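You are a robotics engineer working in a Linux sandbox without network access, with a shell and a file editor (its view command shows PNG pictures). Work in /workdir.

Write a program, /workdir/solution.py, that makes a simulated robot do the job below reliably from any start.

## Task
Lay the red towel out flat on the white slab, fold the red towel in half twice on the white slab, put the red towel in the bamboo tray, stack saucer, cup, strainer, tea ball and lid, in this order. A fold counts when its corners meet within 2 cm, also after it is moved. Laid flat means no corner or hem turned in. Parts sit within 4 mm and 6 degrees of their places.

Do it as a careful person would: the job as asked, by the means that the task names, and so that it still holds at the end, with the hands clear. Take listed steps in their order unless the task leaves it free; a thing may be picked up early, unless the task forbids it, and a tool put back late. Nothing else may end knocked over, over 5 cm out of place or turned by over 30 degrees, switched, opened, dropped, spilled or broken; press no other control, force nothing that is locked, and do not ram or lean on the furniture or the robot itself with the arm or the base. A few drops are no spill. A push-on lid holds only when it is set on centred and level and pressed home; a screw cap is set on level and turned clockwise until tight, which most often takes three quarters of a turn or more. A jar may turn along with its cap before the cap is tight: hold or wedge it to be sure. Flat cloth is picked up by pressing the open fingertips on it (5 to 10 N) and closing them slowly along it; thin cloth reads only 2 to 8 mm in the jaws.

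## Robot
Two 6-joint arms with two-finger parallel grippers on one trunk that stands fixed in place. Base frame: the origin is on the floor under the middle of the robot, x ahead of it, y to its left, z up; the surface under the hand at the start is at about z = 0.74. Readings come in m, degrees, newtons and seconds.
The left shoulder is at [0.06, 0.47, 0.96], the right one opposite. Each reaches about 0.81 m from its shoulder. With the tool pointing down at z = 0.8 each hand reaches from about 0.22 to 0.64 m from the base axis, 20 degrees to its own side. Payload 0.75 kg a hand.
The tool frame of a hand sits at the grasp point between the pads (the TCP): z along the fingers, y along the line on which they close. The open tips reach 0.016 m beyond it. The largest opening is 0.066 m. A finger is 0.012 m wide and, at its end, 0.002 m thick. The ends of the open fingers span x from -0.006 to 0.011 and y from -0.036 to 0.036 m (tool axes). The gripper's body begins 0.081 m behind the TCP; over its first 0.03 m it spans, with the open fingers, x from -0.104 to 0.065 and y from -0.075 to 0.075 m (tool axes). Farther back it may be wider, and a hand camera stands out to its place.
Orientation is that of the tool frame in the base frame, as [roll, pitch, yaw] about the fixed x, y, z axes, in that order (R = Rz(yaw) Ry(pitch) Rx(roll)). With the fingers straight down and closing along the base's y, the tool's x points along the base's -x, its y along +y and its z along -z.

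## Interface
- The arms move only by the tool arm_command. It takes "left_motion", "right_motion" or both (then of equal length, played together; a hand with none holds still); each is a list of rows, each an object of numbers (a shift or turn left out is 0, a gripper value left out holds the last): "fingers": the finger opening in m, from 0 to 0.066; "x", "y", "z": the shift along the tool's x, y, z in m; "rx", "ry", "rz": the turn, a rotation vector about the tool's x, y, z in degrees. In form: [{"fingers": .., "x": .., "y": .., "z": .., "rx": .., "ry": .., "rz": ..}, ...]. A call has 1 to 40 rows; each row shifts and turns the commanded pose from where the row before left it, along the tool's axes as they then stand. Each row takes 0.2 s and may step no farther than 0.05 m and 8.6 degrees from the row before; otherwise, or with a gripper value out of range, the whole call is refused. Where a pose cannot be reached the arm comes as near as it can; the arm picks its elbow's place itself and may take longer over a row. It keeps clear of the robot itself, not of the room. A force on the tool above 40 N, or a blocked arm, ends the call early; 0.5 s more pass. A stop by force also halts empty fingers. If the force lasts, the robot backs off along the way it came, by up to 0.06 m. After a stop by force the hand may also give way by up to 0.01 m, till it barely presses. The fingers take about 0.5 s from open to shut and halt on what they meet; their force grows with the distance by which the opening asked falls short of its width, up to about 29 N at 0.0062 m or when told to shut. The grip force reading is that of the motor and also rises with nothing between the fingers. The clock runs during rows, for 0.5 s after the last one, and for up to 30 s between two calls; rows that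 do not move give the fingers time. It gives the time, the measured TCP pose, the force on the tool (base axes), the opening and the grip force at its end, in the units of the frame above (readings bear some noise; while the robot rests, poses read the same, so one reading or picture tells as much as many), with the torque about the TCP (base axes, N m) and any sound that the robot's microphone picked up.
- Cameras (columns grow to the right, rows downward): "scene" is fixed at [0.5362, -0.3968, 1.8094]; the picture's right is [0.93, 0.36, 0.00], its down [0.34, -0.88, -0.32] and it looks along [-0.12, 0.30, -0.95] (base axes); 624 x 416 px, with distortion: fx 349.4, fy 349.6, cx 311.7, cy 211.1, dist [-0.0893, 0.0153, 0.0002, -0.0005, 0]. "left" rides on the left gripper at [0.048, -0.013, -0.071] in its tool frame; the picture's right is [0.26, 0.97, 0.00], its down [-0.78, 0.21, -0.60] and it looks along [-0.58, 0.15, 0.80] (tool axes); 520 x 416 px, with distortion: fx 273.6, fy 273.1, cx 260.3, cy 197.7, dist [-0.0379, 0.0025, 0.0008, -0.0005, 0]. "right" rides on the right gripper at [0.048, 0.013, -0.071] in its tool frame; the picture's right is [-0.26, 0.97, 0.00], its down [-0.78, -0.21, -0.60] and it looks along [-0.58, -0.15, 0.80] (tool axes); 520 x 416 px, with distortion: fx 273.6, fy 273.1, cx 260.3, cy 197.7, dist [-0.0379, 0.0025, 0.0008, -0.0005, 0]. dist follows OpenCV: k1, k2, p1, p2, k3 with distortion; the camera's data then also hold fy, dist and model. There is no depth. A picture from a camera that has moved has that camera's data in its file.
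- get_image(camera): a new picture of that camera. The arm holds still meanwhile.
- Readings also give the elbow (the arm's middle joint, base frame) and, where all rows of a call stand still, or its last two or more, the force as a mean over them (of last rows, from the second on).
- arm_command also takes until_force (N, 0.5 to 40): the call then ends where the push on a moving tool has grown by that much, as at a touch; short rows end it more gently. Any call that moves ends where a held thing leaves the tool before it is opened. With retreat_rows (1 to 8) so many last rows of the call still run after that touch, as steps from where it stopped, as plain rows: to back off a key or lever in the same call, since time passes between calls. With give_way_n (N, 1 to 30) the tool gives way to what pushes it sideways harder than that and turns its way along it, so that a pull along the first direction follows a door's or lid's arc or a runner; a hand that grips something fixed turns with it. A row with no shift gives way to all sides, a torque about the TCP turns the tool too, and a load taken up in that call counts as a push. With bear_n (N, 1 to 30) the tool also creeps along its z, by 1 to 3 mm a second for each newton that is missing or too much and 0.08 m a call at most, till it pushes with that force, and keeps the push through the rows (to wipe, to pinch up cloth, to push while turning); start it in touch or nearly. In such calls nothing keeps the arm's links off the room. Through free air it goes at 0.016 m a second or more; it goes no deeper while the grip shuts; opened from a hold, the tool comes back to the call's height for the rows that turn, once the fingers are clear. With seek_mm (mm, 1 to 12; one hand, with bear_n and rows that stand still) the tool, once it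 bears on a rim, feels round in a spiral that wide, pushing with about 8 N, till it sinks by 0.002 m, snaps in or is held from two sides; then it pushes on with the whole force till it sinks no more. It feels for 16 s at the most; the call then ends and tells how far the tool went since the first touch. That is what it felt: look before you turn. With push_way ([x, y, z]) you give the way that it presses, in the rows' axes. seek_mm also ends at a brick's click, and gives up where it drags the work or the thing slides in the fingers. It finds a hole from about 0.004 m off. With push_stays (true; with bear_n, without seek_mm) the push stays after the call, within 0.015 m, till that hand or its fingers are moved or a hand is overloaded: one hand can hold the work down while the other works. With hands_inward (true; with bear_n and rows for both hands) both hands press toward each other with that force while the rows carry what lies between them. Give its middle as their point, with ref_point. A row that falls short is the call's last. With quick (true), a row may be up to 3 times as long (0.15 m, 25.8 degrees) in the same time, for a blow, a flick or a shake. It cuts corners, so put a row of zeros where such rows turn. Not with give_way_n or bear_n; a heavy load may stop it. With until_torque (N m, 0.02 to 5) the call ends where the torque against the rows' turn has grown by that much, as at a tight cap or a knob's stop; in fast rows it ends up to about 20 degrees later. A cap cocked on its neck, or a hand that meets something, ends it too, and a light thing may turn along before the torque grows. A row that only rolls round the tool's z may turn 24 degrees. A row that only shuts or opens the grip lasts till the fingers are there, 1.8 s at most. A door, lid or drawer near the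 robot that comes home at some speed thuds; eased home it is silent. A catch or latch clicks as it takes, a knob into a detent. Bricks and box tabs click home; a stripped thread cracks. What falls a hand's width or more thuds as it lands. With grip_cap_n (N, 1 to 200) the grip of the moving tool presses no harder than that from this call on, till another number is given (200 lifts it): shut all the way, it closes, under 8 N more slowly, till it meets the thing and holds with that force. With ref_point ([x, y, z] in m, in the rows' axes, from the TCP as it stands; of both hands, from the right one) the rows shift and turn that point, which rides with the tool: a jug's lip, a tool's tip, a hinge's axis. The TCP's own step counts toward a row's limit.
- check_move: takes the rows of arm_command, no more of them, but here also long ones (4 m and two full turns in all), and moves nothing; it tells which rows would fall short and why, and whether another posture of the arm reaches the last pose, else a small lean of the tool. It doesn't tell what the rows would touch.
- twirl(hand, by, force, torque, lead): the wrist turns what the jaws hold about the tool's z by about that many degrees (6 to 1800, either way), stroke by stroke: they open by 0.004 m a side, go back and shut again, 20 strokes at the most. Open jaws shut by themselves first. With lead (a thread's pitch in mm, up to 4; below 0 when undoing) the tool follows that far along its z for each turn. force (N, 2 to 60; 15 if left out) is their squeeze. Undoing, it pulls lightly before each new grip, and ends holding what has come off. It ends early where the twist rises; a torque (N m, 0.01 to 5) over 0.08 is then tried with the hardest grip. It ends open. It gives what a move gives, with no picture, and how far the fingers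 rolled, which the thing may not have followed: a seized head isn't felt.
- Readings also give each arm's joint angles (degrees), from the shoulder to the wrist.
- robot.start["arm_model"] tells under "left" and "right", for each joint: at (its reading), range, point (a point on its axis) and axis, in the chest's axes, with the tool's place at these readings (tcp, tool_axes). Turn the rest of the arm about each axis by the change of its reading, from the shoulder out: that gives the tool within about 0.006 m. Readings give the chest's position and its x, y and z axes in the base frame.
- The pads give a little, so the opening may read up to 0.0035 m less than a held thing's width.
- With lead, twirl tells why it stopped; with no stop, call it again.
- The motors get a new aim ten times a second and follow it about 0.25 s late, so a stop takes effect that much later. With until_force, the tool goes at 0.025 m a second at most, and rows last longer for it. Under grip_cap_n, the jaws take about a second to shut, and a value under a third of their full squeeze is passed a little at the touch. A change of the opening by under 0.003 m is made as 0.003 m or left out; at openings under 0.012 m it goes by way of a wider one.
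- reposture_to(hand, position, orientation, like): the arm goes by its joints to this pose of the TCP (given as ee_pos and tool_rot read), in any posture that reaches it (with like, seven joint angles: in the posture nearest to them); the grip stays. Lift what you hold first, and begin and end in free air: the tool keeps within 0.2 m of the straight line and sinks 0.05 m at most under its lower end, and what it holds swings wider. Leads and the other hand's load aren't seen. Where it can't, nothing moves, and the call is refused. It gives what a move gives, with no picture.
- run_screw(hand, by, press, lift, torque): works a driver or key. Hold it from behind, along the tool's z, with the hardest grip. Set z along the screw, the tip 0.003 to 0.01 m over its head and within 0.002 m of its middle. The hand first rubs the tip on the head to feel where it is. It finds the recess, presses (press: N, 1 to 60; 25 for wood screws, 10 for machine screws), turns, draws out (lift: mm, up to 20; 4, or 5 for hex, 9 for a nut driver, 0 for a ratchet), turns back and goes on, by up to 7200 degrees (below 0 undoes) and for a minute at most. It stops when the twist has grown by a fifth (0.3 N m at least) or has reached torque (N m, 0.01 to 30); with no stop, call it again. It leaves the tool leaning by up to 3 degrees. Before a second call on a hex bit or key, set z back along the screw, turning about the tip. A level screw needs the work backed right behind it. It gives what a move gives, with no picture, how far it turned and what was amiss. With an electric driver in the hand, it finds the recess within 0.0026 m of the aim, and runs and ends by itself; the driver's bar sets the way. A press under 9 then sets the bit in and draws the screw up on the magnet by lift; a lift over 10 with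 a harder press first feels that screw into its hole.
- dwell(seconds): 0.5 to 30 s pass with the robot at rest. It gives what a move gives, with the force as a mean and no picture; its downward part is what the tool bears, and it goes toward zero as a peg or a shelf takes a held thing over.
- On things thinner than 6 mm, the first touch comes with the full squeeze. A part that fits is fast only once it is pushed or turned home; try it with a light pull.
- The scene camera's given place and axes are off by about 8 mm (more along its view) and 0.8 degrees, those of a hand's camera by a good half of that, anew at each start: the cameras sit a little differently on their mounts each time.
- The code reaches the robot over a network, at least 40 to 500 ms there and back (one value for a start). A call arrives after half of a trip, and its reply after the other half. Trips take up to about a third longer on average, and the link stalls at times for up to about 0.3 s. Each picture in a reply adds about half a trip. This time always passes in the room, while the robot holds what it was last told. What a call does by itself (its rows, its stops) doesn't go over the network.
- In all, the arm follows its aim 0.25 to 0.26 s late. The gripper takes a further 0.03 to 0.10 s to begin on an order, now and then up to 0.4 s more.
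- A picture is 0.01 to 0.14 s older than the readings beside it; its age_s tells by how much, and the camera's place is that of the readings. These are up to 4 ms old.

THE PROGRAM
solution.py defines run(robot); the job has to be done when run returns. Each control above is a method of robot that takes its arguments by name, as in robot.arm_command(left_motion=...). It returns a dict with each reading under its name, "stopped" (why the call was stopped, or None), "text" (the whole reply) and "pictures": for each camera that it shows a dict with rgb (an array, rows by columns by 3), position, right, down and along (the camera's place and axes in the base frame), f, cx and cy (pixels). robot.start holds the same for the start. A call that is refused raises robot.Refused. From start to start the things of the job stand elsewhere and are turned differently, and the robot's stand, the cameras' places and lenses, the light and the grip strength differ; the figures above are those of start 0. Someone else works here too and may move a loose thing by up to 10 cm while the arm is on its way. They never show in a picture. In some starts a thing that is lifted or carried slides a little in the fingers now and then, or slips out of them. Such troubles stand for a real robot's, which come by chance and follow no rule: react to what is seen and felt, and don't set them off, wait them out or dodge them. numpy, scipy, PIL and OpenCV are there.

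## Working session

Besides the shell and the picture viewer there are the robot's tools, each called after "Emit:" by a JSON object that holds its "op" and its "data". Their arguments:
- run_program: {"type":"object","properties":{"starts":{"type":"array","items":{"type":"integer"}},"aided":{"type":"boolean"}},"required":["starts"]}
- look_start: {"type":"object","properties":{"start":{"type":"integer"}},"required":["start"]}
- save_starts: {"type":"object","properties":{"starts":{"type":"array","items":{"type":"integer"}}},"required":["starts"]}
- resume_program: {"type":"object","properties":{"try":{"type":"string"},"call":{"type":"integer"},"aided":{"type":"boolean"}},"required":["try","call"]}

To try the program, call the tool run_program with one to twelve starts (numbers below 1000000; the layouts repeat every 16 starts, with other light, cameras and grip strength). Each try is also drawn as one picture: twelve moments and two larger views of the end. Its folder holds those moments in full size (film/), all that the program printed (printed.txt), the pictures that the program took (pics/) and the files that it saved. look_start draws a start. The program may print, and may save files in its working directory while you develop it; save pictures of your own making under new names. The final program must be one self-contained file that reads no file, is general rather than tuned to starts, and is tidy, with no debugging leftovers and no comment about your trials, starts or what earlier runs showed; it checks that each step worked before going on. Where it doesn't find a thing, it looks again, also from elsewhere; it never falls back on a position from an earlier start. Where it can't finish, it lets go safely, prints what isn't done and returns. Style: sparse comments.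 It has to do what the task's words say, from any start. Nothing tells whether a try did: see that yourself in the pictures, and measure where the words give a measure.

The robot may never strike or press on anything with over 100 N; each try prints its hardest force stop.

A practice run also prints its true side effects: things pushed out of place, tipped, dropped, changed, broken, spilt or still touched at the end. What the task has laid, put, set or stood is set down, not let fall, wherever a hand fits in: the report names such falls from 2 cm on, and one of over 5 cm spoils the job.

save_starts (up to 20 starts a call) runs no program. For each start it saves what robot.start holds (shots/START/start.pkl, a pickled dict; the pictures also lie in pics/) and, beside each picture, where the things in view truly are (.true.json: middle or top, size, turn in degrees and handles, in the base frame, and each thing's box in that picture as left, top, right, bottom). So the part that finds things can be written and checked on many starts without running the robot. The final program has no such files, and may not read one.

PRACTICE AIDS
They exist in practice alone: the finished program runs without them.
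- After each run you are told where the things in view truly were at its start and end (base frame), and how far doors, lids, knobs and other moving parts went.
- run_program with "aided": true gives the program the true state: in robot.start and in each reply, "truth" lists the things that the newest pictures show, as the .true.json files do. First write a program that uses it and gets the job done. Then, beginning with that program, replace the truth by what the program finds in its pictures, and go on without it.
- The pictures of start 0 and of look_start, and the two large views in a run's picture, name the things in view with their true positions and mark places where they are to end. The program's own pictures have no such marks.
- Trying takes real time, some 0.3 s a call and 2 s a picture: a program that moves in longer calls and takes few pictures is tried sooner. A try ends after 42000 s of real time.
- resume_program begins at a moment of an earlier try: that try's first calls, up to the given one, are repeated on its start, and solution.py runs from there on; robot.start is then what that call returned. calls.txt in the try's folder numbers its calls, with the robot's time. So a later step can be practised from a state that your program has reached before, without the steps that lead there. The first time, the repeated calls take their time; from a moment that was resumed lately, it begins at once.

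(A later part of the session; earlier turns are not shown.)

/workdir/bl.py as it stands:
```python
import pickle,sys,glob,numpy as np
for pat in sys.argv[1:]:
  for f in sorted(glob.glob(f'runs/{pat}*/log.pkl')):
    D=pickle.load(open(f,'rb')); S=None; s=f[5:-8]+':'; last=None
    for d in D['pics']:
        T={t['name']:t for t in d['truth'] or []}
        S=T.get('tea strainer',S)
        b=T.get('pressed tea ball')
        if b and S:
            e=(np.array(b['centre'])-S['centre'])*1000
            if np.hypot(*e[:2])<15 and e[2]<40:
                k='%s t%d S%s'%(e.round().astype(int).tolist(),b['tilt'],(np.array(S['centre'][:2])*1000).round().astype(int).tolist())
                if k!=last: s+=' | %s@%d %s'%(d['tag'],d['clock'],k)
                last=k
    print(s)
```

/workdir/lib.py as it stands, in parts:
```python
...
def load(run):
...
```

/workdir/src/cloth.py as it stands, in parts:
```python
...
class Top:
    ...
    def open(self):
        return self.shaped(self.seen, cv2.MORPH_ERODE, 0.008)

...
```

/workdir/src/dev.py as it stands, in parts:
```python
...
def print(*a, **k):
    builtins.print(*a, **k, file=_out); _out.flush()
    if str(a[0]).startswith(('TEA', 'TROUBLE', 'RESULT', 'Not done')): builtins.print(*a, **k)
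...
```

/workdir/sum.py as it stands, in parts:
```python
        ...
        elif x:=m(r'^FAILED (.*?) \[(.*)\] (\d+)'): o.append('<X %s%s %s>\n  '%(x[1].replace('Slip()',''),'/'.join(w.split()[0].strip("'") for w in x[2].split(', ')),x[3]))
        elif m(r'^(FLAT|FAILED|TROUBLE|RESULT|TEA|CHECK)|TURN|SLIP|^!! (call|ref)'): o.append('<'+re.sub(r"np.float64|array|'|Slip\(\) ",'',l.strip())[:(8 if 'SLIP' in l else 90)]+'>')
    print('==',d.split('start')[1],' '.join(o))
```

```bash
cd /workdir; T=hang,touch,laid,steered,freed python3 d3.py 165 | cut -c1-110
```

```text
== hang x [-295. -305. -313. -322.] y [39. 40. 69. 76.] z [41. 55. 61. 54.] all [41, 26, 25, 42, 38, 17, 42, 4
   165s44  -283 -293 -301 -321 |    68   66   58   60 |    39   38   40   52 | 41  hands [-291, -45, 227] [-29
   165s45  -300 -311 -321 -322 |    59   48   45   57 |    38   32   38   46 | 26  hands [-293, -44, 228] [-29
   165s46  -298 -300 -299 -310 |    51   52   41   62 |    36   33   43   50 | 25  hands [-292, -43, 226] [-29
   165s47  -281 -298 -310 -320 |    68   67   68   78 |    45   35   45   55 | 42  hands [-292, -44, 225] [-29
   165s48  -290 -297 -299 -322 |    69   66   68   78 |    45   39   46   65 | 38  hands [-291, -44, 223] [-29
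   165s49  -304 -317 -317 -317 |    69   68   63   68 |    44   43   41   54 | 17  hands [-292, -43, 225] [-29
   165s50  -287 -293 -316 -326 |    38   33   33   31 |    26   27   28   39 | 42  hands [-295, -45, 227] [-29
   165s50  -328 -338 -352 -336 |  -192 -188  201  190 |    50  264  277   51 | 455  hands [-332, -170, 272] [-
   165s51  -284 -307 -308 -327 |    71   83   82   94 |    54   48   56   71 | 52  hands [-293, -44, 226] [-29
   165s52  -293 -297 -313 -335 |    62   66   67   75 |    38   38   45   57 | 48  hands [-291, -44, 225] [-29
   165s54  -292 -293 -297 -311 |    46   51   48   59 |    35   31   33   47 | 27  hands [-293, -44, 226] [-29
   165s55  -295 -313 -319 -317 |    58   66   55   65 |    43   36   44   57 | 27  hands [-288, -40, 226] [-29
== touch x [-177. -182. -184. -187.] y [59. 54. 87. 88.] z [ 2. 12. 16.  8.] all [18, 22, 23, 24, 17, 13, 13, 
   165s44  -182 -186 -187 -188 |    89   85   83   76 |     1    2    9   12 | 18  hands [-82, -44, 94] [-85, 
   165s45  -179 -194 -195 -190 |    84   73   70   78 |     1    5    9    9 | 22  hands [-80, -44, 98] [-82, 
   165s46  -170 -177 -168 -174 |    67   63   59   81 |     2    2    5    5 | 23  hands [-77, -46, 97] [-78, 
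   165s47  -166 -189 -189 -185 |    85   78   79   82 |     1    1    4    5 | 24  hands [-80, -43, 100] [-83,
   165s48  -165 -180 -181 -171 |    81   74   80   82 |     2    1    3    7 | 17  hands [-81, -40, 97] [-78, 
   165s49  -190 -196 -202 -200 |    84   83   82   79 |     2    4    4    6 | 13  hands [-80, -45, 89] [-81, 
   165s50  -173 -178 -179 -172 |    81   78   79   76 |     1    1   12   13 | 13  hands [-82, -47, 96] [-78, 
   165s50  -227 -120 -137 -226 |  -192 -185  205  192 |     1  124  122    1 | 424  hands [-119, -167, 134] [-
   165s51  -170 -188 -188 -181 |    84   80   82   82 |     2    1    2   13 | 19  hands [-81, -47, 94] [-78, 
   165s52  -164 -190 -190 -183 |    85   74   74   81 |     1    1    8   12 | 28  hands [-80, -47, 98] [-81, 
   165s54  -169 -187 -192 -188 |    73   66   72   73 |     3    1    1    6 | 23  hands [-81, -46, 99] [-85, 
   165s55  -170 -197 -196 -186 |    87   80   74   78 |     2    5   10    6 | 30  hands [-83, -44, 100] [-79,
== laid x [-166. -181. -181. -177.] y [75. 68. 68. 71.] z [2. 3. 6. 8.] all [18, 22, 23, 24, 17, 13, 14, 19, 2
   165s44  -170 -174 -176 -176 |    86   82   79   73 |     1    2    9   11 | 18  hands [-6, -44, 11] [-7, 45
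   165s45  -175 -189 -189 -185 |    76   64   62   69 |     1    5    9    9 | 22  hands [-5, -49, 7] [-9, 42,
   165s46  -170 -178 -168 -177 |    55   51   48   68 |     1    2    4    4 | 23  hands [-9, -44, 12] [-8, 45
   165s47  -162 -185 -185 -182 |    76   68   69   70 |     1    1    3    4 | 24  hands [-7, -50, 8] [-11, 42
   165s48  -157 -173 -173 -163 |    77   70   77   79 |     1    1    3    7 | 17  hands [-2, -48, 11] [-7, 45
   165s49  -170 -177 -182 -181 |    74   72   72   69 |     2    4    4    6 | 13  hands [-5, -46, 16] [-9, 46
   165s50  -176 -180 -181 -173 |    75   71   72   70 |     1    1   11   13 | 14  hands [-3, -45, 11] [-6, 46
   165s51  -168 -186 -187 -179 |    73   66   68   70 |     2    1    2   12 | 19  hands [-5, -46, 11] [-8, 46
   165s52  -156 -181 -181 -176 |    84   71   71   80 |     1    1    7   11 | 29  hands [-5, -46, 10] [-6, 45
   165s54  -166 -185 -189 -184 |    71   64   69   70 |     3    1    1    6 | 23  hands [-5, -45, 7] [-6, 46,
   165s55  -161 -184 -182 -173 |    81   72   61   67 |     4    9   13    9 | 30  hands [-2, -47, 7] [-4, 43,
== steered x [-158. -175. -176. -173.] y [74. 68. 67. 70.] z [1. 2. 6. 8.] all [24, 23, 23, 28, 18, 18, 15, 24
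   165s44  -155 -169 -171 -172 |    80   76   73   67 |     1    1    9   11 | 24  hands [-4, -44, 8] [-5, 35,
   165s45  -175 -189 -190 -183 |    72   60   58   66 |     1    5    9    8 | 23  hands [-5, -44, 6] [-2, 37,
   165s46  -170 -177 -168 -178 |    46   43   40   60 |     1    2    4    3 | 23  hands [-5, -43, 6] [-5, 38,
   165s47  -150 -177 -178 -178 |    68   61   61   61 |     1    1    2    4 | 28  hands [-1, -46, 6] [-5, 30,
   165s48  -145 -162 -162 -153 |    85   81   88   88 |     1    1    3    7 | 18  hands [-7, -42, 6] [-1, 38,
   165s49  -158 -167 -176 -175 |    79   77   76   74 |     1    3    3    5 | 18  hands [-6, -44, 8] [-3, 35,
   165s50  -166 -172 -174 -168 |    71   67   67   64 |     1    1   11   14 | 15  hands [-2, -46, 6] [-4, 39,
   165s51  -152 -174 -176 -172 |    77   71   73   72 |     1    1    2   11 | 24  hands [-4, -45, 7] [-5, 34,
   165s52  -153 -179 -179 -176 |    81   68   68   75 |     1    1    7   11 | 30  hands [-4, -43, 7] [-5, 37,
   165s54  -163 -182 -186 -181 |    63   55   61   61 |     2    1    1    6 | 22  hands [-3, -44, 6] [-4, 37,
   165s55  -149 -174 -174 -165 |    93   87   74   79 |     5    9   13    9 | 33  hands [-8, -42, 5] [-2, 41,
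== freed x [-151. -168. -170. -167.] y [85. 80. 79. 81.] z [2. 2. 6. 8.] all [26, 22, 24, 30, 18, 20, 15, 24, 
   165s44  -145 -161 -164 -166 |    92   90   86   80 |     1    1    9   11 | 26  hands [21, -50, 66] [27, 43
   165s45  -173 -186 -188 -173 |    81   69   67   79 |     1    6   10    7 | 22  hands [20, -47, 65] [32, 48
   165s46  -163 -171 -162 -172 |    60   58   53   75 |     1    2    4    4 | 24  hands [19, -49, 60] [28, 46
   165s47  -145 -171 -172 -173 |    82   77   77   76 |     1    1    3    4 | 30  hands [25, -52, 66] [30, 42
   165s48  -144 -160 -161 -152 |    92   87   94   94 |     1    1    3    7 | 18  hands [21, -48, 63] [29, 46
   165s49  -152 -162 -172 -171 |    89   88   88   84 |     2    4    3    5 | 20  hands [19, -48, 66] [30, 43
   165s50  -159 -166 -169 -163 |    81   77   78   74 |     1    1   11   13 | 15  hands [24, -51, 65] [30, 47
   165s51  -147 -168 -170 -168 |    82   76   78   77 |     1    1    2   11 | 24  hands [24, -50, 66] [29, 44
   165s52  -140 -167 -168 -165 |    96   85   85   91 |     1    1    7   11 | 31  hands [23, -48, 67] [25, 45
   165s54  -156 -174 -177 -174 |    73   67   73   72 |     2    1    1    6 | 22  hands [23, -49, 68] [29, 44
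   165s55  -140 -165 -166 -156 |   106  101   88   93 |     5    8   13    9 | 32  hands [17, -46, 64] [31, 52
```

```bash
cd /workdir && ls src old runs | tr '\n' ' ' | cut -c1-1500; echo; grep -ln "def nudge\|def roll_ball\|def centre_ball\|def center_ball" -r src old runs/06*/ 2>/dev/null | head; ls runs/068* | head -20; python3 bl.py 165 | cut -c1-200
```

```text
old: cloth_v1.py cloth_v2.py cloth_v5.py dev_v1.py flat_157.py flat_158.py flat_v1.py flat_v161.py flat_v2.py flat_v3.py flat_v5.py flat_v6.py flat_v7.py fold_v1.py fold_v10.py fold_v11.py fold_v12.py fold_v13.py fold_v14.py fold_v15.py fold_v161.py fold_v2.py fold_v3.py fold_v4.py fold_v5.py fold_v6.py fold_v7.py fold_v8.py fold_v9.py main_160.py ridge_v161.py towel_v1.py towel_v2.py towel_v3.py tray_v1.py  runs: 002_start0 003_start0 004_start0 004_start1 005_start0 005_start22 005_start3 006_start18 006_start27 006_start28 006_start31 006_start4 006_start9 007_start0 007_start1 007_start5 008_start0 008_start1 008_start5 009_start1 010_start1 011_start1 012_start1 013_start1 014_start0 014_start5 014_start9 015_start9 016_start9 017_start9 018_start9 019_start9 020_start9 021_start9 022_start9 023_start9 024_start9 025_start9 026_start9 027_start9 028_start9 029_start9 030_start9 031_start9 032_start9 033_start9 034_start9 035_start9 036_start9 037_start9 038_start9 039_start9 040_start9 041_start9 042_start9 043_start9 044_start9 045_start9 046_start9 047_start9 048_start9 049_start9 050_start9 051_start9 052_start9 053_start9 054_start9 055_start9 056_start9 057_start9 058_start9 059_start9 060_start9 061_start9 062_start0 062_start12 062_start3 062_start5 062_start7 062_start9 063_start0 063_start3 064_start0 064_start3 065_start10 065_start14 065_start5 065_start7 065_start8 065_start9 066_start1 066_start10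 066_start11 066_start12 066_start2 066_start7 066_start8 066_

src/tea_roll.py
runs/067_start13/solution.py
runs/067_start15/solution.py
runs/067_start4/solution.py
runs/067_start6/solution.py
runs/067_start7/solution.py
runs/068_start10/solution.py
runs/068_start13/solution.py
runs/068_start3/solution.py
runs/068_start4/solution.py
runs/068_start10:
calls.txt
film.png
mine.txt
printed.txt
solution.py

runs/068_start13:
calls.txt
film.png
log.pkl
mine.txt
printed.txt
solution.py

runs/068_start3:
calls.txt
film.png
mine.txt
printed.txt
165_start44: | down@1180 [1, 0, 12] t32 S[302, 357] | inspect@1185 [0, 0, -8] t32 S[302, 357] | inspect@1214 [-1, 3, -7] t25 S[302, 357]
165_start45: | down@993 [0, 0, 12] t27 S[342, 299] | inspect@999 [-1, 0, -7] t25 S[342, 299] | down@1023 [0, 0, -7] t26 S[341, 299] | inspect@1029 [-1, 0, -8] t25 S[341, 299]
165_start46: | down@1159 [1, -1, 13] t25 S[312, 286] | inspect@1164 [0, -1, -7] t25 S[312, 286] | down@1187 [1, -2, -7] t27 S[312, 286] | inspect@1191 [0, -1, -7] t25 S[312, 286]
165_start47: | down@773 [2, 0, 13] t25 S[392, 292] | inspect@780 [0, -2, -7] t25 S[392, 293] | inspect@798 [0, -1, -7] t25 S[392, 293] | down@808 [-1, 0, -7] t25 S[392, 292] | inspect@814 [-2, 0, -8] 
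165_start48: | place@1109 [0, 1, 38] t24 S[319, 258] | down@1120 [2, -1, 9] t24 S[318, 259] | inspect@1128 [2, -2, -8] t32 S[318, 259] | inspect@1142 [2, 1, -7] t25 S[318, 259] | down@1151 [2, 1, -7] 
165_start49: | down@729 [1, 1, 12] t32 S[305, 364] | inspect@736 [-2, 4, -7] t25 S[306, 364] | down@757 [0, 4, -7] t33 S[305, 364] | inspect@761 [-2, 4, -7] t25 S[305, 364]
165_start50: | down@1101 [1, -3, 14] t27 S[314, 349] | inspect@1108 [0, -1, -7] t25 S[314, 348] | down@1131 [-1, -1, -8] t26 S[314, 348] | inspect@1136 [0, -1, -7] t25 S[313, 348]
165_start51: | down@536 [2, -1, 12] t26 S[343, 299] | inspect@542 [3, 0, -7] t25 S[343, 299] | down@573 [3, 0, -8] t25 S[345, 297] | inspect@578 [2, 6, -7] t33 S[344, 299] | place@588 [2, 4, -7] t25 S
165_start52: | down@863 [1, -1, 13] t25 S[302, 361] | inspect@869 [-1, -1, -7] t25 S[302, 361] | down@895 [0, -1, -7] t24 S[301, 361] | inspect@900 [-1, -1, -7] t25 S[301, 361]
165_start53: | down@1123 [1, -2, 11] t25 S[367, 245] | inspect@1129 [1, 0, -7] t25 S[367, 244] | down@1168 [3, 0, -7] t34 S[366, 244] | inspect@1173 [0, 0, -7] t25 S[366, 244]
165_start54: | place@645 [3, 2, 40] t25 S[324, 244] | down@651 [1, -2, 11] t25 S[324, 244] | inspect@657 [2, -1, -7] t25 S[323, 244] | inspect@676 [0, -1, -7] t25 S[324, 244] | down@682 [1, -4, -9] t3
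165_start55: | place@1115 [-1, -1, 40] t30 S[679, 282] | down@1126 [0, 0, 10] t30 S[679, 283] | inspect@1133 [-2, -1, -7] t34 S[678, 283] | inspect@1136 [-5, -2, -7] t25 S[678, 283] | down@1162 [-6, -
```

```bash
cd /workdir && grep -n -A42 "def nudge\|def roll_ball\|def centre_ball\|def center_ball" src/tea_roll.py | cut -c1-190; grep -h -i "ball\|roll" runs/068_start*/mine.txt | cut -c1-140 | head -70; python3 - <<'E'
import json,glob
for f in glob.glob('/workdir/shots/0/pics/*scene.true.json'):
    d=json.load(open(f))
    for t in (d if isinstance(d,list) else d.get('things',d)):
        print(str(t)[:260])
E
```

```text
259:def centre_ball(rig, h):
260-    """The tea ball rocks back when it is rolled. So the fingertips roll it half the way and turn it round, and it rocks on."""
261-    for _ in range(6):
262-        off = at(BALL.foot - seat_of(BALL), 0)
263-        if np.linalg.norm(off) < 0.0028:
264-            return
265-        crown = seat_of(BALL) + (BALL.height - 0.0035) * UP
266-        side = wrap(heading(off) - h.bearing(crown), 180)
267-        turns = -np.copysign(np.linspace(0, 165, 12), side)
268-        tools = [h.ease(crown, tool(h.bearing(crown) + side + turn)) for turn in turns]
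269-        start, pivot = crown + off + 0.001 * unit(off), crown + 0.5 * off - 0.001 * UP
270-        travel(rig, h, start + 0.035 * UP, tools[0])
271-        rig.fingers([h], 0.01)
272-        rig.go({h: (start + 0.005 * UP,)}, step=0.008)
273-        rig.settle([h], 0.0012, 5)
274-        rig.go({h: (start - 0.001 * UP,)}, step=0.003, free=False)
275-        a = (h.tip - start) * 1000, h.force
276-        rig.go({h: (start - 0.001 * UP - off,)}, step=0.003, free=False)
277-        rig.look(h, 'rolled'); print('   roll', a[0].round(1), a[1], ((h.tip - h.goal[0]) * 1000).round(1), h.force, off_truth(rig, BALL, seat_of(BALL), UP))
278-        rig.go({h: [(pivot + about_z(np.radians(turn)) @ (0.001 * unit(off) - 0.5 * off), R) for turn, R in zip(turns, tools)]}, turn=7.5, free=False)
279-        rig.look(h, 'turned'); print('   turn', ((h.tip - h.goal[0]) * 1000).round(1), h.force, off_truth(rig, BALL, seat_of(BALL), UP))
280-        rig.go({h: [(h.goal[0] + 0.006 * UP,), (h.goal[0] + 0.04 * UP,)]}, step=0.005)
281-        locate(rig, h, BALL)
282-
283-
284-def stack(rig):
285-    h = rig.left
286-    search(rig, h, PARTS)
287-    locate(rig, h, SAUCER)
288-    for part in PARTS[1:]:
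289-        print(part.name, rig.last['clock'])
290-        inward = at(SAUCER.foot - part.base.foot, 0)
291-        bias = unit(inward) * min(np.linalg.norm(inward), 0.001) * (part is STRAINER)
292-        for k in range(6):
293-            view = locate(rig, h, part)
294-            if part is CUP and stacked(CUP, 0.02):
295-                foot, _, support = fit_rings([view], SAUCER, SAUCER.foot, UP, 0.005, 0.0004, 0.4)
296-                SAUCER.foot = foot if support > 0.5 else SAUCER.foot
297-                print('   cup off', ((CUP.foot - SAUCER.foot) * 1000).round(1), round(support, 2))
298-                bias = bias - 0.7 * at(CUP.foot - SAUCER.foot, 0) * seated(CUP, 0.004)
299-            if seated(part, {CUP: 0.0016 if k < 3 else 0.0033, BALL: 0.012}.get(part, 0.004)):
300-                break
301-            try:
tea ball 100.4
   ball [-3.3 -5.6  0. ] T[-0.4 -1.3  0.1] t25
   roll [ 0.5 -0.6  0.5] [ 0.5 -0.5  7.4] [-1.1 -1.9  0.6] [ 5.1 -5.  -2.8] T[2.9 4.4 0.1] t26
   ball [-3.5 -6.1  0. ] T[-1.6 -0.7  0.1] t25
   roll [ 1.1 -0.2 -0.2] [ 0.6 -0.7  6.5] [ 0.6 -1.9  0.6] [ 4.1 -4.  -2. ] T[0.9 2.4 0.1] t38
   ball [ 2.  -6.2  0. ] T[-1.1 -0.8  0.1] t25
   roll [-0.5 -0.3  0.3] [ 0.5 -0.8  5.8] [-0.8 -1.4  1.5] [ 4.4 -5.1 -3.6] T[-2.1  2.4  0.1] t37
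   ball [2.6 5.9 0. ] T[-0.5 -0.7  0.1] t40
   roll [0.6 0.5 0.1] [0.7 0.7 6.4] [1.8 0.8 1.2] [-5.6  4.8  4.1] T[-3.2 -2.6 -0.9] t52
   ball [4.4 0.9 0. ] T[-0.7 -0.7 -1.9] t89
   roll [ 0.1 -0.1  1.8] [-0.8  0.9 10.6] [ 2.  -1.1  2.9] [ 5.3 -3.8  0.4] T[-3.1 -0.6 -0.9] t82
   ball [-6.1 -4.4  0. ] T[-3.2  2.9 -0.9] t132
   roll [ 1.6 -0.9  1.6] [0.4 0.  7.5] [ 2.2 -3.5  3.1] [-1.7  1.   5.4] T[-1.1  6.4 -0.9] t133
   ball [ 2.6 -2.3  0. ] T[-1.5  1.1 -0.9] t132
tea ball 94.4
   ball [-6.4  1.4  0. ] T[-2.3 -0.2 -0.1] t25
   roll [2.2 0.7 0.3] [ 0.1  1.1 11.7] [ 3.  -1.   2.2] [-3.8  2.2  4.7] T[ 1.  -0.5 -0.1] t40
   ball [4.8 4.3 0. ] T[-0.2 -1.1 -1.1] t69
   roll [1.2 0.7 1.9] [-0.4  0.2  9.8] [ 1.8 -0.3  3.2] [ 4.8 -2.3  0.2] T[-3.  -3.5 -1.1] t78
   ball [ 7.1 -2.3  0. ] T[-0.8 -0.8 -1.1] t63
   roll [1.6 0.2 1.7] [-1.8  1.6 11.8] [2.6 0.1 1.9] [ 6.4 -3.2  0.2] T[ 0.   5.5 -0.1] t32
   ball [1.6 7.3 0. ] T[ 0.6 -0.2 -2.1] t80
   roll [ 1.5 -0.1  2.6] [-3.1  1.5 16.6] [4.9 3.4 3.9] [-4.7  5.3 10.3] T[-13.    4.5  -0.1] t133
   spot tea ball [(array([0.314 , 0.25  , 0.7517]), 0.14516668021678925)]
   see tea ball [0.3123 0.2491 0.7517] tilt 0 support 0.35 T[-45.6 -46.9 -32.9] t132
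   spot tea ball [(array([0.442 , 0.398 , 0.7417]), 0.28541281819343567)]
   see tea ball [0.448  0.4027 0.7417] tilt 0 support 0.28 T[ 90.1 106.7 -43. ] t132
   spot tea ball [(array([0.574 , 0.41  , 0.7517]), 0.21411052346229553)]
   spot tea ball [(array([0.314 , 0.25  , 0.7517]), 0.13708004355430603)]
   see tea ball [0.3122 0.249  0.7517] tilt 0 support 0.37 T[-45.6 -47.  -33. ] t132
   spot tea ball [(array([0.308 , 0.346 , 0.7517]), 0.320337176322937)]
   see tea ball [0.3218 0.3325 0.7517] tilt 0 support 0.35 T[-36.1  36.5 -33. ] t132
   spot tea ball [(array([0.39  , 0.242 , 0.7417]), 0.22251282632350922)]
TROUBLE the tea ball was not found
tea ball 127.3
   ball [-5.2  3.   0. ] T[-0.8 -0.7  1.3] t32
   roll [ 1.3 -1.1  0.4] [0.6 0.4 9.7] [ 1.2 -0.9  1.3] [-5.   3.3  3.3] T[ 1.4 -1.7  0.3] t49
   ball [-4.1 -1.8  0. ] T[-0.7 -0.5  1.3] t32
   roll [ 0.1 -0.4  0.2] [1.6 1.1 5.6] [ 0.3 -1.5  1.4] [-5.5  2.6  1.6] T[1.4 1.3 0.3] t42
   spot tea ball [(array([0.534 , 0.13  , 0.7411]), 0.16022807359695435)]
   see tea ball [0.5225 0.1246 0.741 ] tilt 0 support 0.52 T[ 210.9 -233.2  -41.1] t36
   spot tea ball [(array([0.558 , 0.126 , 0.7411]), 0.12488680332899094)]
   see tea ball [0.5682 0.1378 0.751 ] tilt 0 support 0.46 T[ 256.6 -220.   -31.1] t36
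   spot tea ball [(array([0.616 , 0.174 , 0.7411]), 0.08331148326396942)]
   spot tea ball [(array([0.248 , 0.386 , 0.7411]), 0.17135894298553467)]
   see tea ball [0.2643 0.3768 0.751 ] tilt 0 support 0.23 T[-47.3  19.  -31.1] t36
   spot tea ball [(array([0.386 , 0.448 , 0.7511]), 0.22303743660449982)]
   see tea ball [0.3796 0.4546 0.7511] tilt 0 support 0.30 T[ 68.   96.8 -31. ] t36
   spot tea ball [(array([0.528 , 0.462 , 0.7511]), 0.1279023438692093), (array([0.311 , 0.3562, 0.7834]), 0.037380971014499664)]
TROUBLE the tea ball was not found
tea ball 123.7
   ball [-1.4  3.2  0. ] T[-0.1  0.6 -0.2] t25
   roll [ 0.9 -0.3  0.5] [ 2.2 -0.3  5.9] [1.9 1.4 1.4] [-4.4  5.2  3. ] T[ 0.3 -1.6 -0.2] t33
   ball [ 7.5 -0.8  0. ] T[-0.2 -0.4  0.8] t32
   roll [ 1.2 -1.4  0.5] [ 0.7 -0.9  5.4] [ 1.6 -0.3  2.1] [ 6.3 -4.8 -2.8] T[-5.6  3.4  0.8] t25
   ball [ 6.5 -3.8  0. ] T[ 0.9 -0.4  0.8] t25
   roll [ 1.1 -0.9  0.7] [ 0.3 -0.8  7.9] [1.6 0.5 1.3] [ 5.6 -4.7 -1.6] T[-4.6  1.4 -0.2] t41
   ball [-2.2  6.7  0. ] T[-0.8  2.  -0.2] t25
   roll [1.8 0.  0.2] [1.5 0.3 6.4] [ 2.2 -1.5  1.6] [-2.9  4.1  4.4] T[-0.6 -0.6 -0.2] t45
   ball [ 5.6 -3.3  0. ] T[-0.   0.1  0.8] t25
   roll [ 1.5 -0.1  0.3] [ 0.7 -0.9  6.7] [2.4 0.  0.9] [ 6.5 -4.4 -2.9] T[-4.6  1.4 -0.2] t38
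   ball [2.6 2.3 0. ] T[-0.1 -0.3  0.8] t32
   roll [1.7 0.1 0. ] [ 0.6 -1.5  6.6] [4.  1.2 0.5] [ 5.5 -2.6  7.4] T[-2.7 -1.6  0.8] t41
   ball [5.9 2.6 0. ] T[0.3 0.  0.8] t32
tea ball 111.3
   ball [-2.3  7.1  0. ] T[-0.8  1.1  0.1] t25
   roll [2.8 0.3 0.7] [ 1.1 -0.9  5.5] [3.2 0.2 1.8] [-5.9  5.2  4.4] T[-0.5 -3.   0.1] t43
   spot tea ball [(array([0.49  , 0.188 , 0.7498]), 0.12758615612983704)]
   see tea ball [0.4808 0.1814 0.7497] tilt 0 support 0.23 T[ 39.6 -36.8 -31.1] t31
   spot tea ball [(array([0.484 , 0.336 , 0.7498]), 0.25182777643203735), (array([0.4508, 0.2193, 0.7819]), 0.06477034837007523)]
{'name': 'red towel', 'centre': [0.526, 0.111, 0.76], 'corners': [[0.439, 0.085, 0.78], [0.489, -0.015, 0.741], [0.639, 0.139, 0.749], [0.536, 0.218, 0.743]], 'top_z': 0.803, 'own_corners': [[0.582, 0.207, 0.742], [0.473, 0.121, 0.741], [0.503, -0.007, 0.741],
{'name': 'white slab', 'top': [0.448, -0.02, 0.74], 'size': [0.5, 0.4], 'yaw': -90.0}
{'name': 'towel tray', 'top': [0.464, -0.36, 0.746], 'size': [0.186, 0.246], 'yaw': -104.0}
{'name': 'green saucer', 'centre': [0.318, 0.258, 0.757], 'size': [0.102, 0.102, 0.014], 'yaw': -25.0, 'tilt': 0, 'foot_top_z': [0.75, 0.764], 'box': [314, 105, 343, 130]}
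{'name': 'green tea cup', 'centre': [0.421, 0.372, 0.783], 'size': [0.062, 0.062, 0.066], 'yaw': -90.0, 'tilt': 0, 'foot_top_z': [0.75, 0.816], 'box': [359, 83, 378, 108]}
{'name': 'tea strainer', 'centre': [0.634, 0.316, 0.761], 'size': [0.063, 0.063, 0.043], 'yaw': 72.0, 'tilt': 0, 'foot_top_z': [0.74, 0.783], 'box': [413, 121, 431, 141]}
{'name': 'pressed tea ball', 'centre': [0.535, 0.277, 0.762], 'size': [0.026, 0.026, 0.026], 'yaw': -91.0, 'tilt': 13, 'foot_top_z': [0.745, 0.779], 'box': [386, 128, 394, 136]}
{'name': 'green cup lid', 'centre': [0.309, 0.372, 0.766], 'size': [0.064, 0.064, 0.033], 'yaw': 86.0, 'tilt': 0, 'foot_top_z': [0.75, 0.783], 'box': [329, 85, 346, 100]}
{'name': 'tea board', 'centre': [0.423, 0.325, 0.747], 'size': [0.17, 0.3, 0.015], 'yaw': -90.0, 'tilt': 0, 'foot_top_z': [0.74, 0.755], 'box': [321, 83, 410, 147]}
```

```bash
cd /workdir && python3 d3.py 165 | cut -c1-150 | tail -7; for f in runs/16[345]_start*/mine.txt; do awk -v f=${f:5:11} '/^spun/{s=1; printf "%s pairs %s %s |", f,$4,$5} s&&/down (left|right)/{sub(/ +down /,""); printf " %s", $0} s&&/shut \[/{sub(/ +shut /,""); print " "$0; s=0}' $f; done | sed 's/  */ /g; s/np.float64//g'; cat dry.py | head -40
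```

```text
== FOLD1 x [-78. -95. -96. -93.] y [70. 63. 62. 65.] z [2. 2. 6. 8.] all [26, 22, 24, 30, 18, 20, 15, 24, 31, 22, 32]
== before x [-145. -162. -164. -161.] y [85. 80. 79. 81.] z [2. 2. 6. 8.] all [26, 22, 24, 30, 18, 20, 15, 24, 31, 22, 32]
== shut x [-149. -166. -168. -165.] y [85. 80. 79. 82.] z [1. 2. 6. 8.] all [27, 23, 24, 30, 18, 20, 15, 25, 31, 22, 33]
== entry x [-147. -163. -165. -161.] y [81. 76. 75. 78.] z [2. 3. 6. 8.] all [25, 24, 24, 28, 17, 20, 14, 24, 30, 21, 32]
== down x [-108. -117. -117. -113.] y [67. 63. 62. 65.] z [ 7. 10. 14. 16.] all [17, 20, 22, 10, 16, 11, 13, 18, 20, 14, 30]
== FOLD2 x [-87. -97. -97. -92.] y [69. 64. 63. 67.] z [ 7. 10. 14. 16.] all [17, 20, 23, 9, 17, 11, 13, 17, 21, 14, 30]
== RESULT x [-110. -116. -113.  -75.] y [134. 125. 127. 126.] z [ 7.  9. 11. 11.] all [350, 20, 365, 9, 16, 12, 16, 21, 8, 31]
163_start34 pairs 383 391 | [(0.002, 33.0), (0.0043, 5.2)]
164_start43 pairs 394 393 | [(0.002, 33.5), (0.0035, 3.4)]
165_start44 pairs 393 395 | left [-2.4 0.5 4.1] tilt 34 right [-0.7 -0.7 1.6] tilt 34 [(0.006, 7.3), (0.0045, 6.3)]
165_start45 pairs 393 396 | left [-1.6 2. 6.5] tilt 35 right [-0.9 -1.6 1.8] tilt 31 [(0.0046, 6.8), (0.004, 2.7)]
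165_start46 pairs 390 380 | left [-0.2 0.5 3.6] tilt 34 right [ 0.3 -0.3 0.8] tilt 34 [(0.0022, 33.4), (0.0046, 32.1)]
165_start47 pairs 396 394 | left [ 0.7 -0.3 0.6] tilt 34 right [-0. -0.6 6.3] tilt 31 [(0.0038, 23.0), (0.0041, 3.9)]
165_start48 pairs 391 392 | left [-1.2 -0.9 0.1] tilt 34 right [-2.5 1.4 5.9] tilt 34 [(0.0022, 20.7), (0.0022, 21.1)]
165_start48 pairs 391 386 | left [-1.6 -1. 0.1] tilt 34 right [-0.1 -0.1 4. ] tilt 34 [(0.0061, 2.2), (0.0029, 20.8)]
165_start49 pairs 395 392 | left [0.3 0.6 0.9] tilt 34 right [-3.9 0.9 6.8] tilt 34 [(0.004, 24.7), (0.0038, 7.0)]
165_start50 pairs 391 396 | left [0.2 0.4 3.5] tilt 34 right [-4.4 0.2 3. ] tilt 34 [(0.004, 33.1), (0.005, 33.2)]
165_start50 pairs 386 394 | left [1.5 5.7 9.4] tilt 35 right [-1. 1.3 2.7] tilt 34 [(0.0046, 7.6), (0.0036, 4.5)]
165_start51 pairs 394 396 | left [-0.1 -0.5 0.1] tilt 34 right [-0.4 -0.3 0.9] tilt 34 [(0.0059, 4.4), (0.0036, 9.7)]
165_start52 pairs 391 393 | left [0.1 2.1 5.3] tilt 35 right [-0.5 -0.7 1.8] tilt 34 [(0.0018, 32.8), (0.0021, 33.4)]
165_start52 pairs 394 393 | left [-0.2 0.2 0.6] tilt 34 right [-1.1 -0.7 3.4] tilt 34 [(0.006, 5.1), (0.0029, 32.9)]
165_start54 pairs 390 397 | left [-0.4 0.5 3.4] tilt 34 right [-3.1 0.1 8.1] tilt 29 [(0.0041, 25.3), (0.0066, 10.7)]
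165_start55 pairs 389 395 | left [1.2 4. 2.8] tilt 35 right [-3.1 0.2 7.1] tilt 34 [(0.0018, 23.4), (0.0044, 2.4)]
import pickle,sys,traceback,types
SRC=list('' if l.endswith('#D') and not l.startswith('V =') else l for n in 'base cam calib cloth towel ridge flat tray fold'.split() for l in open(f'src/{n}.py').read().split('\n')); exec('\n'.join(SRC))
start=pickle.load(open('shots/0/start.pkl','rb'))
W={}; NOW={}
def send(self,tracks,free=True,gain=1,**o):
    st=[f for f in traceback.extract_stack() if f.name not in('send','go','draw','<module>','lead','settle','move_jaws','<lambda>')]
    key=NOW['case']+' '+'/'.join(f.name for f in st[-2:])+' '+SRC[st[-1].lineno-1].strip()[:44]*(st[-1].filename=='<string>') if st else ''; w=W.setdefault(key,[1,99,1,1,0])
    for steps in zip(*tracks.values()):
        if o.get('quick'): print(st[-2].name[:4],'%.0f'%max(np.degrees(np.abs(q-h.q).max()) for h,(q,g) in zip(tracks,steps)),end=' ')
        for h,(q,g) in zip(tracks,steps):
            h.q=h.aim=h.order=h.slack=q
            if g is not None: h.gap=max(g,0.003)
        B=[h.balls(*h.pose,h.gap) for h in self.hands]
        w[0]=min(w[0],space(*B)); w[1]=min([w[1]]+[np.degrees(min((h.q-LOW).min(),(HIGH-h.q).min())) for h in tracks])
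        for c,r in B:
            w[2]=min(w[2],(np.hypot(np.maximum(c[:,0]-0.185,0),np.maximum(c[:,2]-0.833,0))-r).min()); w[3]=min(w[3],(c[:,2]-r)[np.r_[:14,22]].min()-0.74)
        w[4]=max([w[4]]+[np.degrees(np.arccos(min(-h.pose[1][2,2],1))) for h in tracks])
    return True
squeeze=lambda *a:None; Rig.send=send; Hand.pushing=lambda s,q,f:q
Rig.fingers=lambda s,hs,o,**k:[setattr(h,'gap',o) for h in hs]
Rig.look=lambda *a:None
def fake(c,yaw,size=(LONG,SHORT),waist=(0,0)):
    k=np.array([at(c,0.74)+a*size[1]/2*direction(yaw)+b*size[0]/2*direction(yaw+90) for a,b in((1,1),(-1,1),(-1,-1),(1,-1))])
    return types.SimpleNamespace(corners=k,middle=k.mean(0),depth=size[1]-waist[0],yaw=yaw,share=1,lack=np.zeros(4),waist=waist,lines=[((a+b)/2,unit(b-a)) for a,b in zip(k,np.roll(k,-1,0))])
see_corner=lambda rig,h,guess,*a:guess
def see_end(rig,c,ends,r): NOW['end']=edge_between(*ends); return ends
see_edge=lambda *a:0.0
hang_length=(lambda f:lambda rig,h:(rig.go({other(rig,h): carry(other(rig,h), [0.36, 0.4 * -h.side, rig.table + 0.24], 35, 100 * h.side)}),NOW['len'])[1])(0)
_slide=slide
def slide(rig,a,b,s): NOW['slid']=b; _slide(rig,a,b,s)
def stand_back(rig,z=0): park(rig); return sys._getframe(1).f_code.co_name
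def Sheet(tag,size=(LONG,SHORT),yaw=0):
    if size==(LONG,SHORT): return fake(*NOW['slid'],size)
    return fake(*NOW['slid'],size) if 'slid' in NOW and yaw==NOW['slid'][1] else fake([0.402,lane(rig)],0,size)
def folded(rig,size,yaw,*z): park(rig); return Sheet('',size,yaw)
Top=lambda *a:types.SimpleNamespace(outlines=lambda:[])
find_corners=lambda t:[]
end_of=lambda rig,top,way:(NOW['guess'],-way)
_te=take_end
def take_end(rig,h,g,w): NOW['guess']=g; _te(rig,h,g,w)
```

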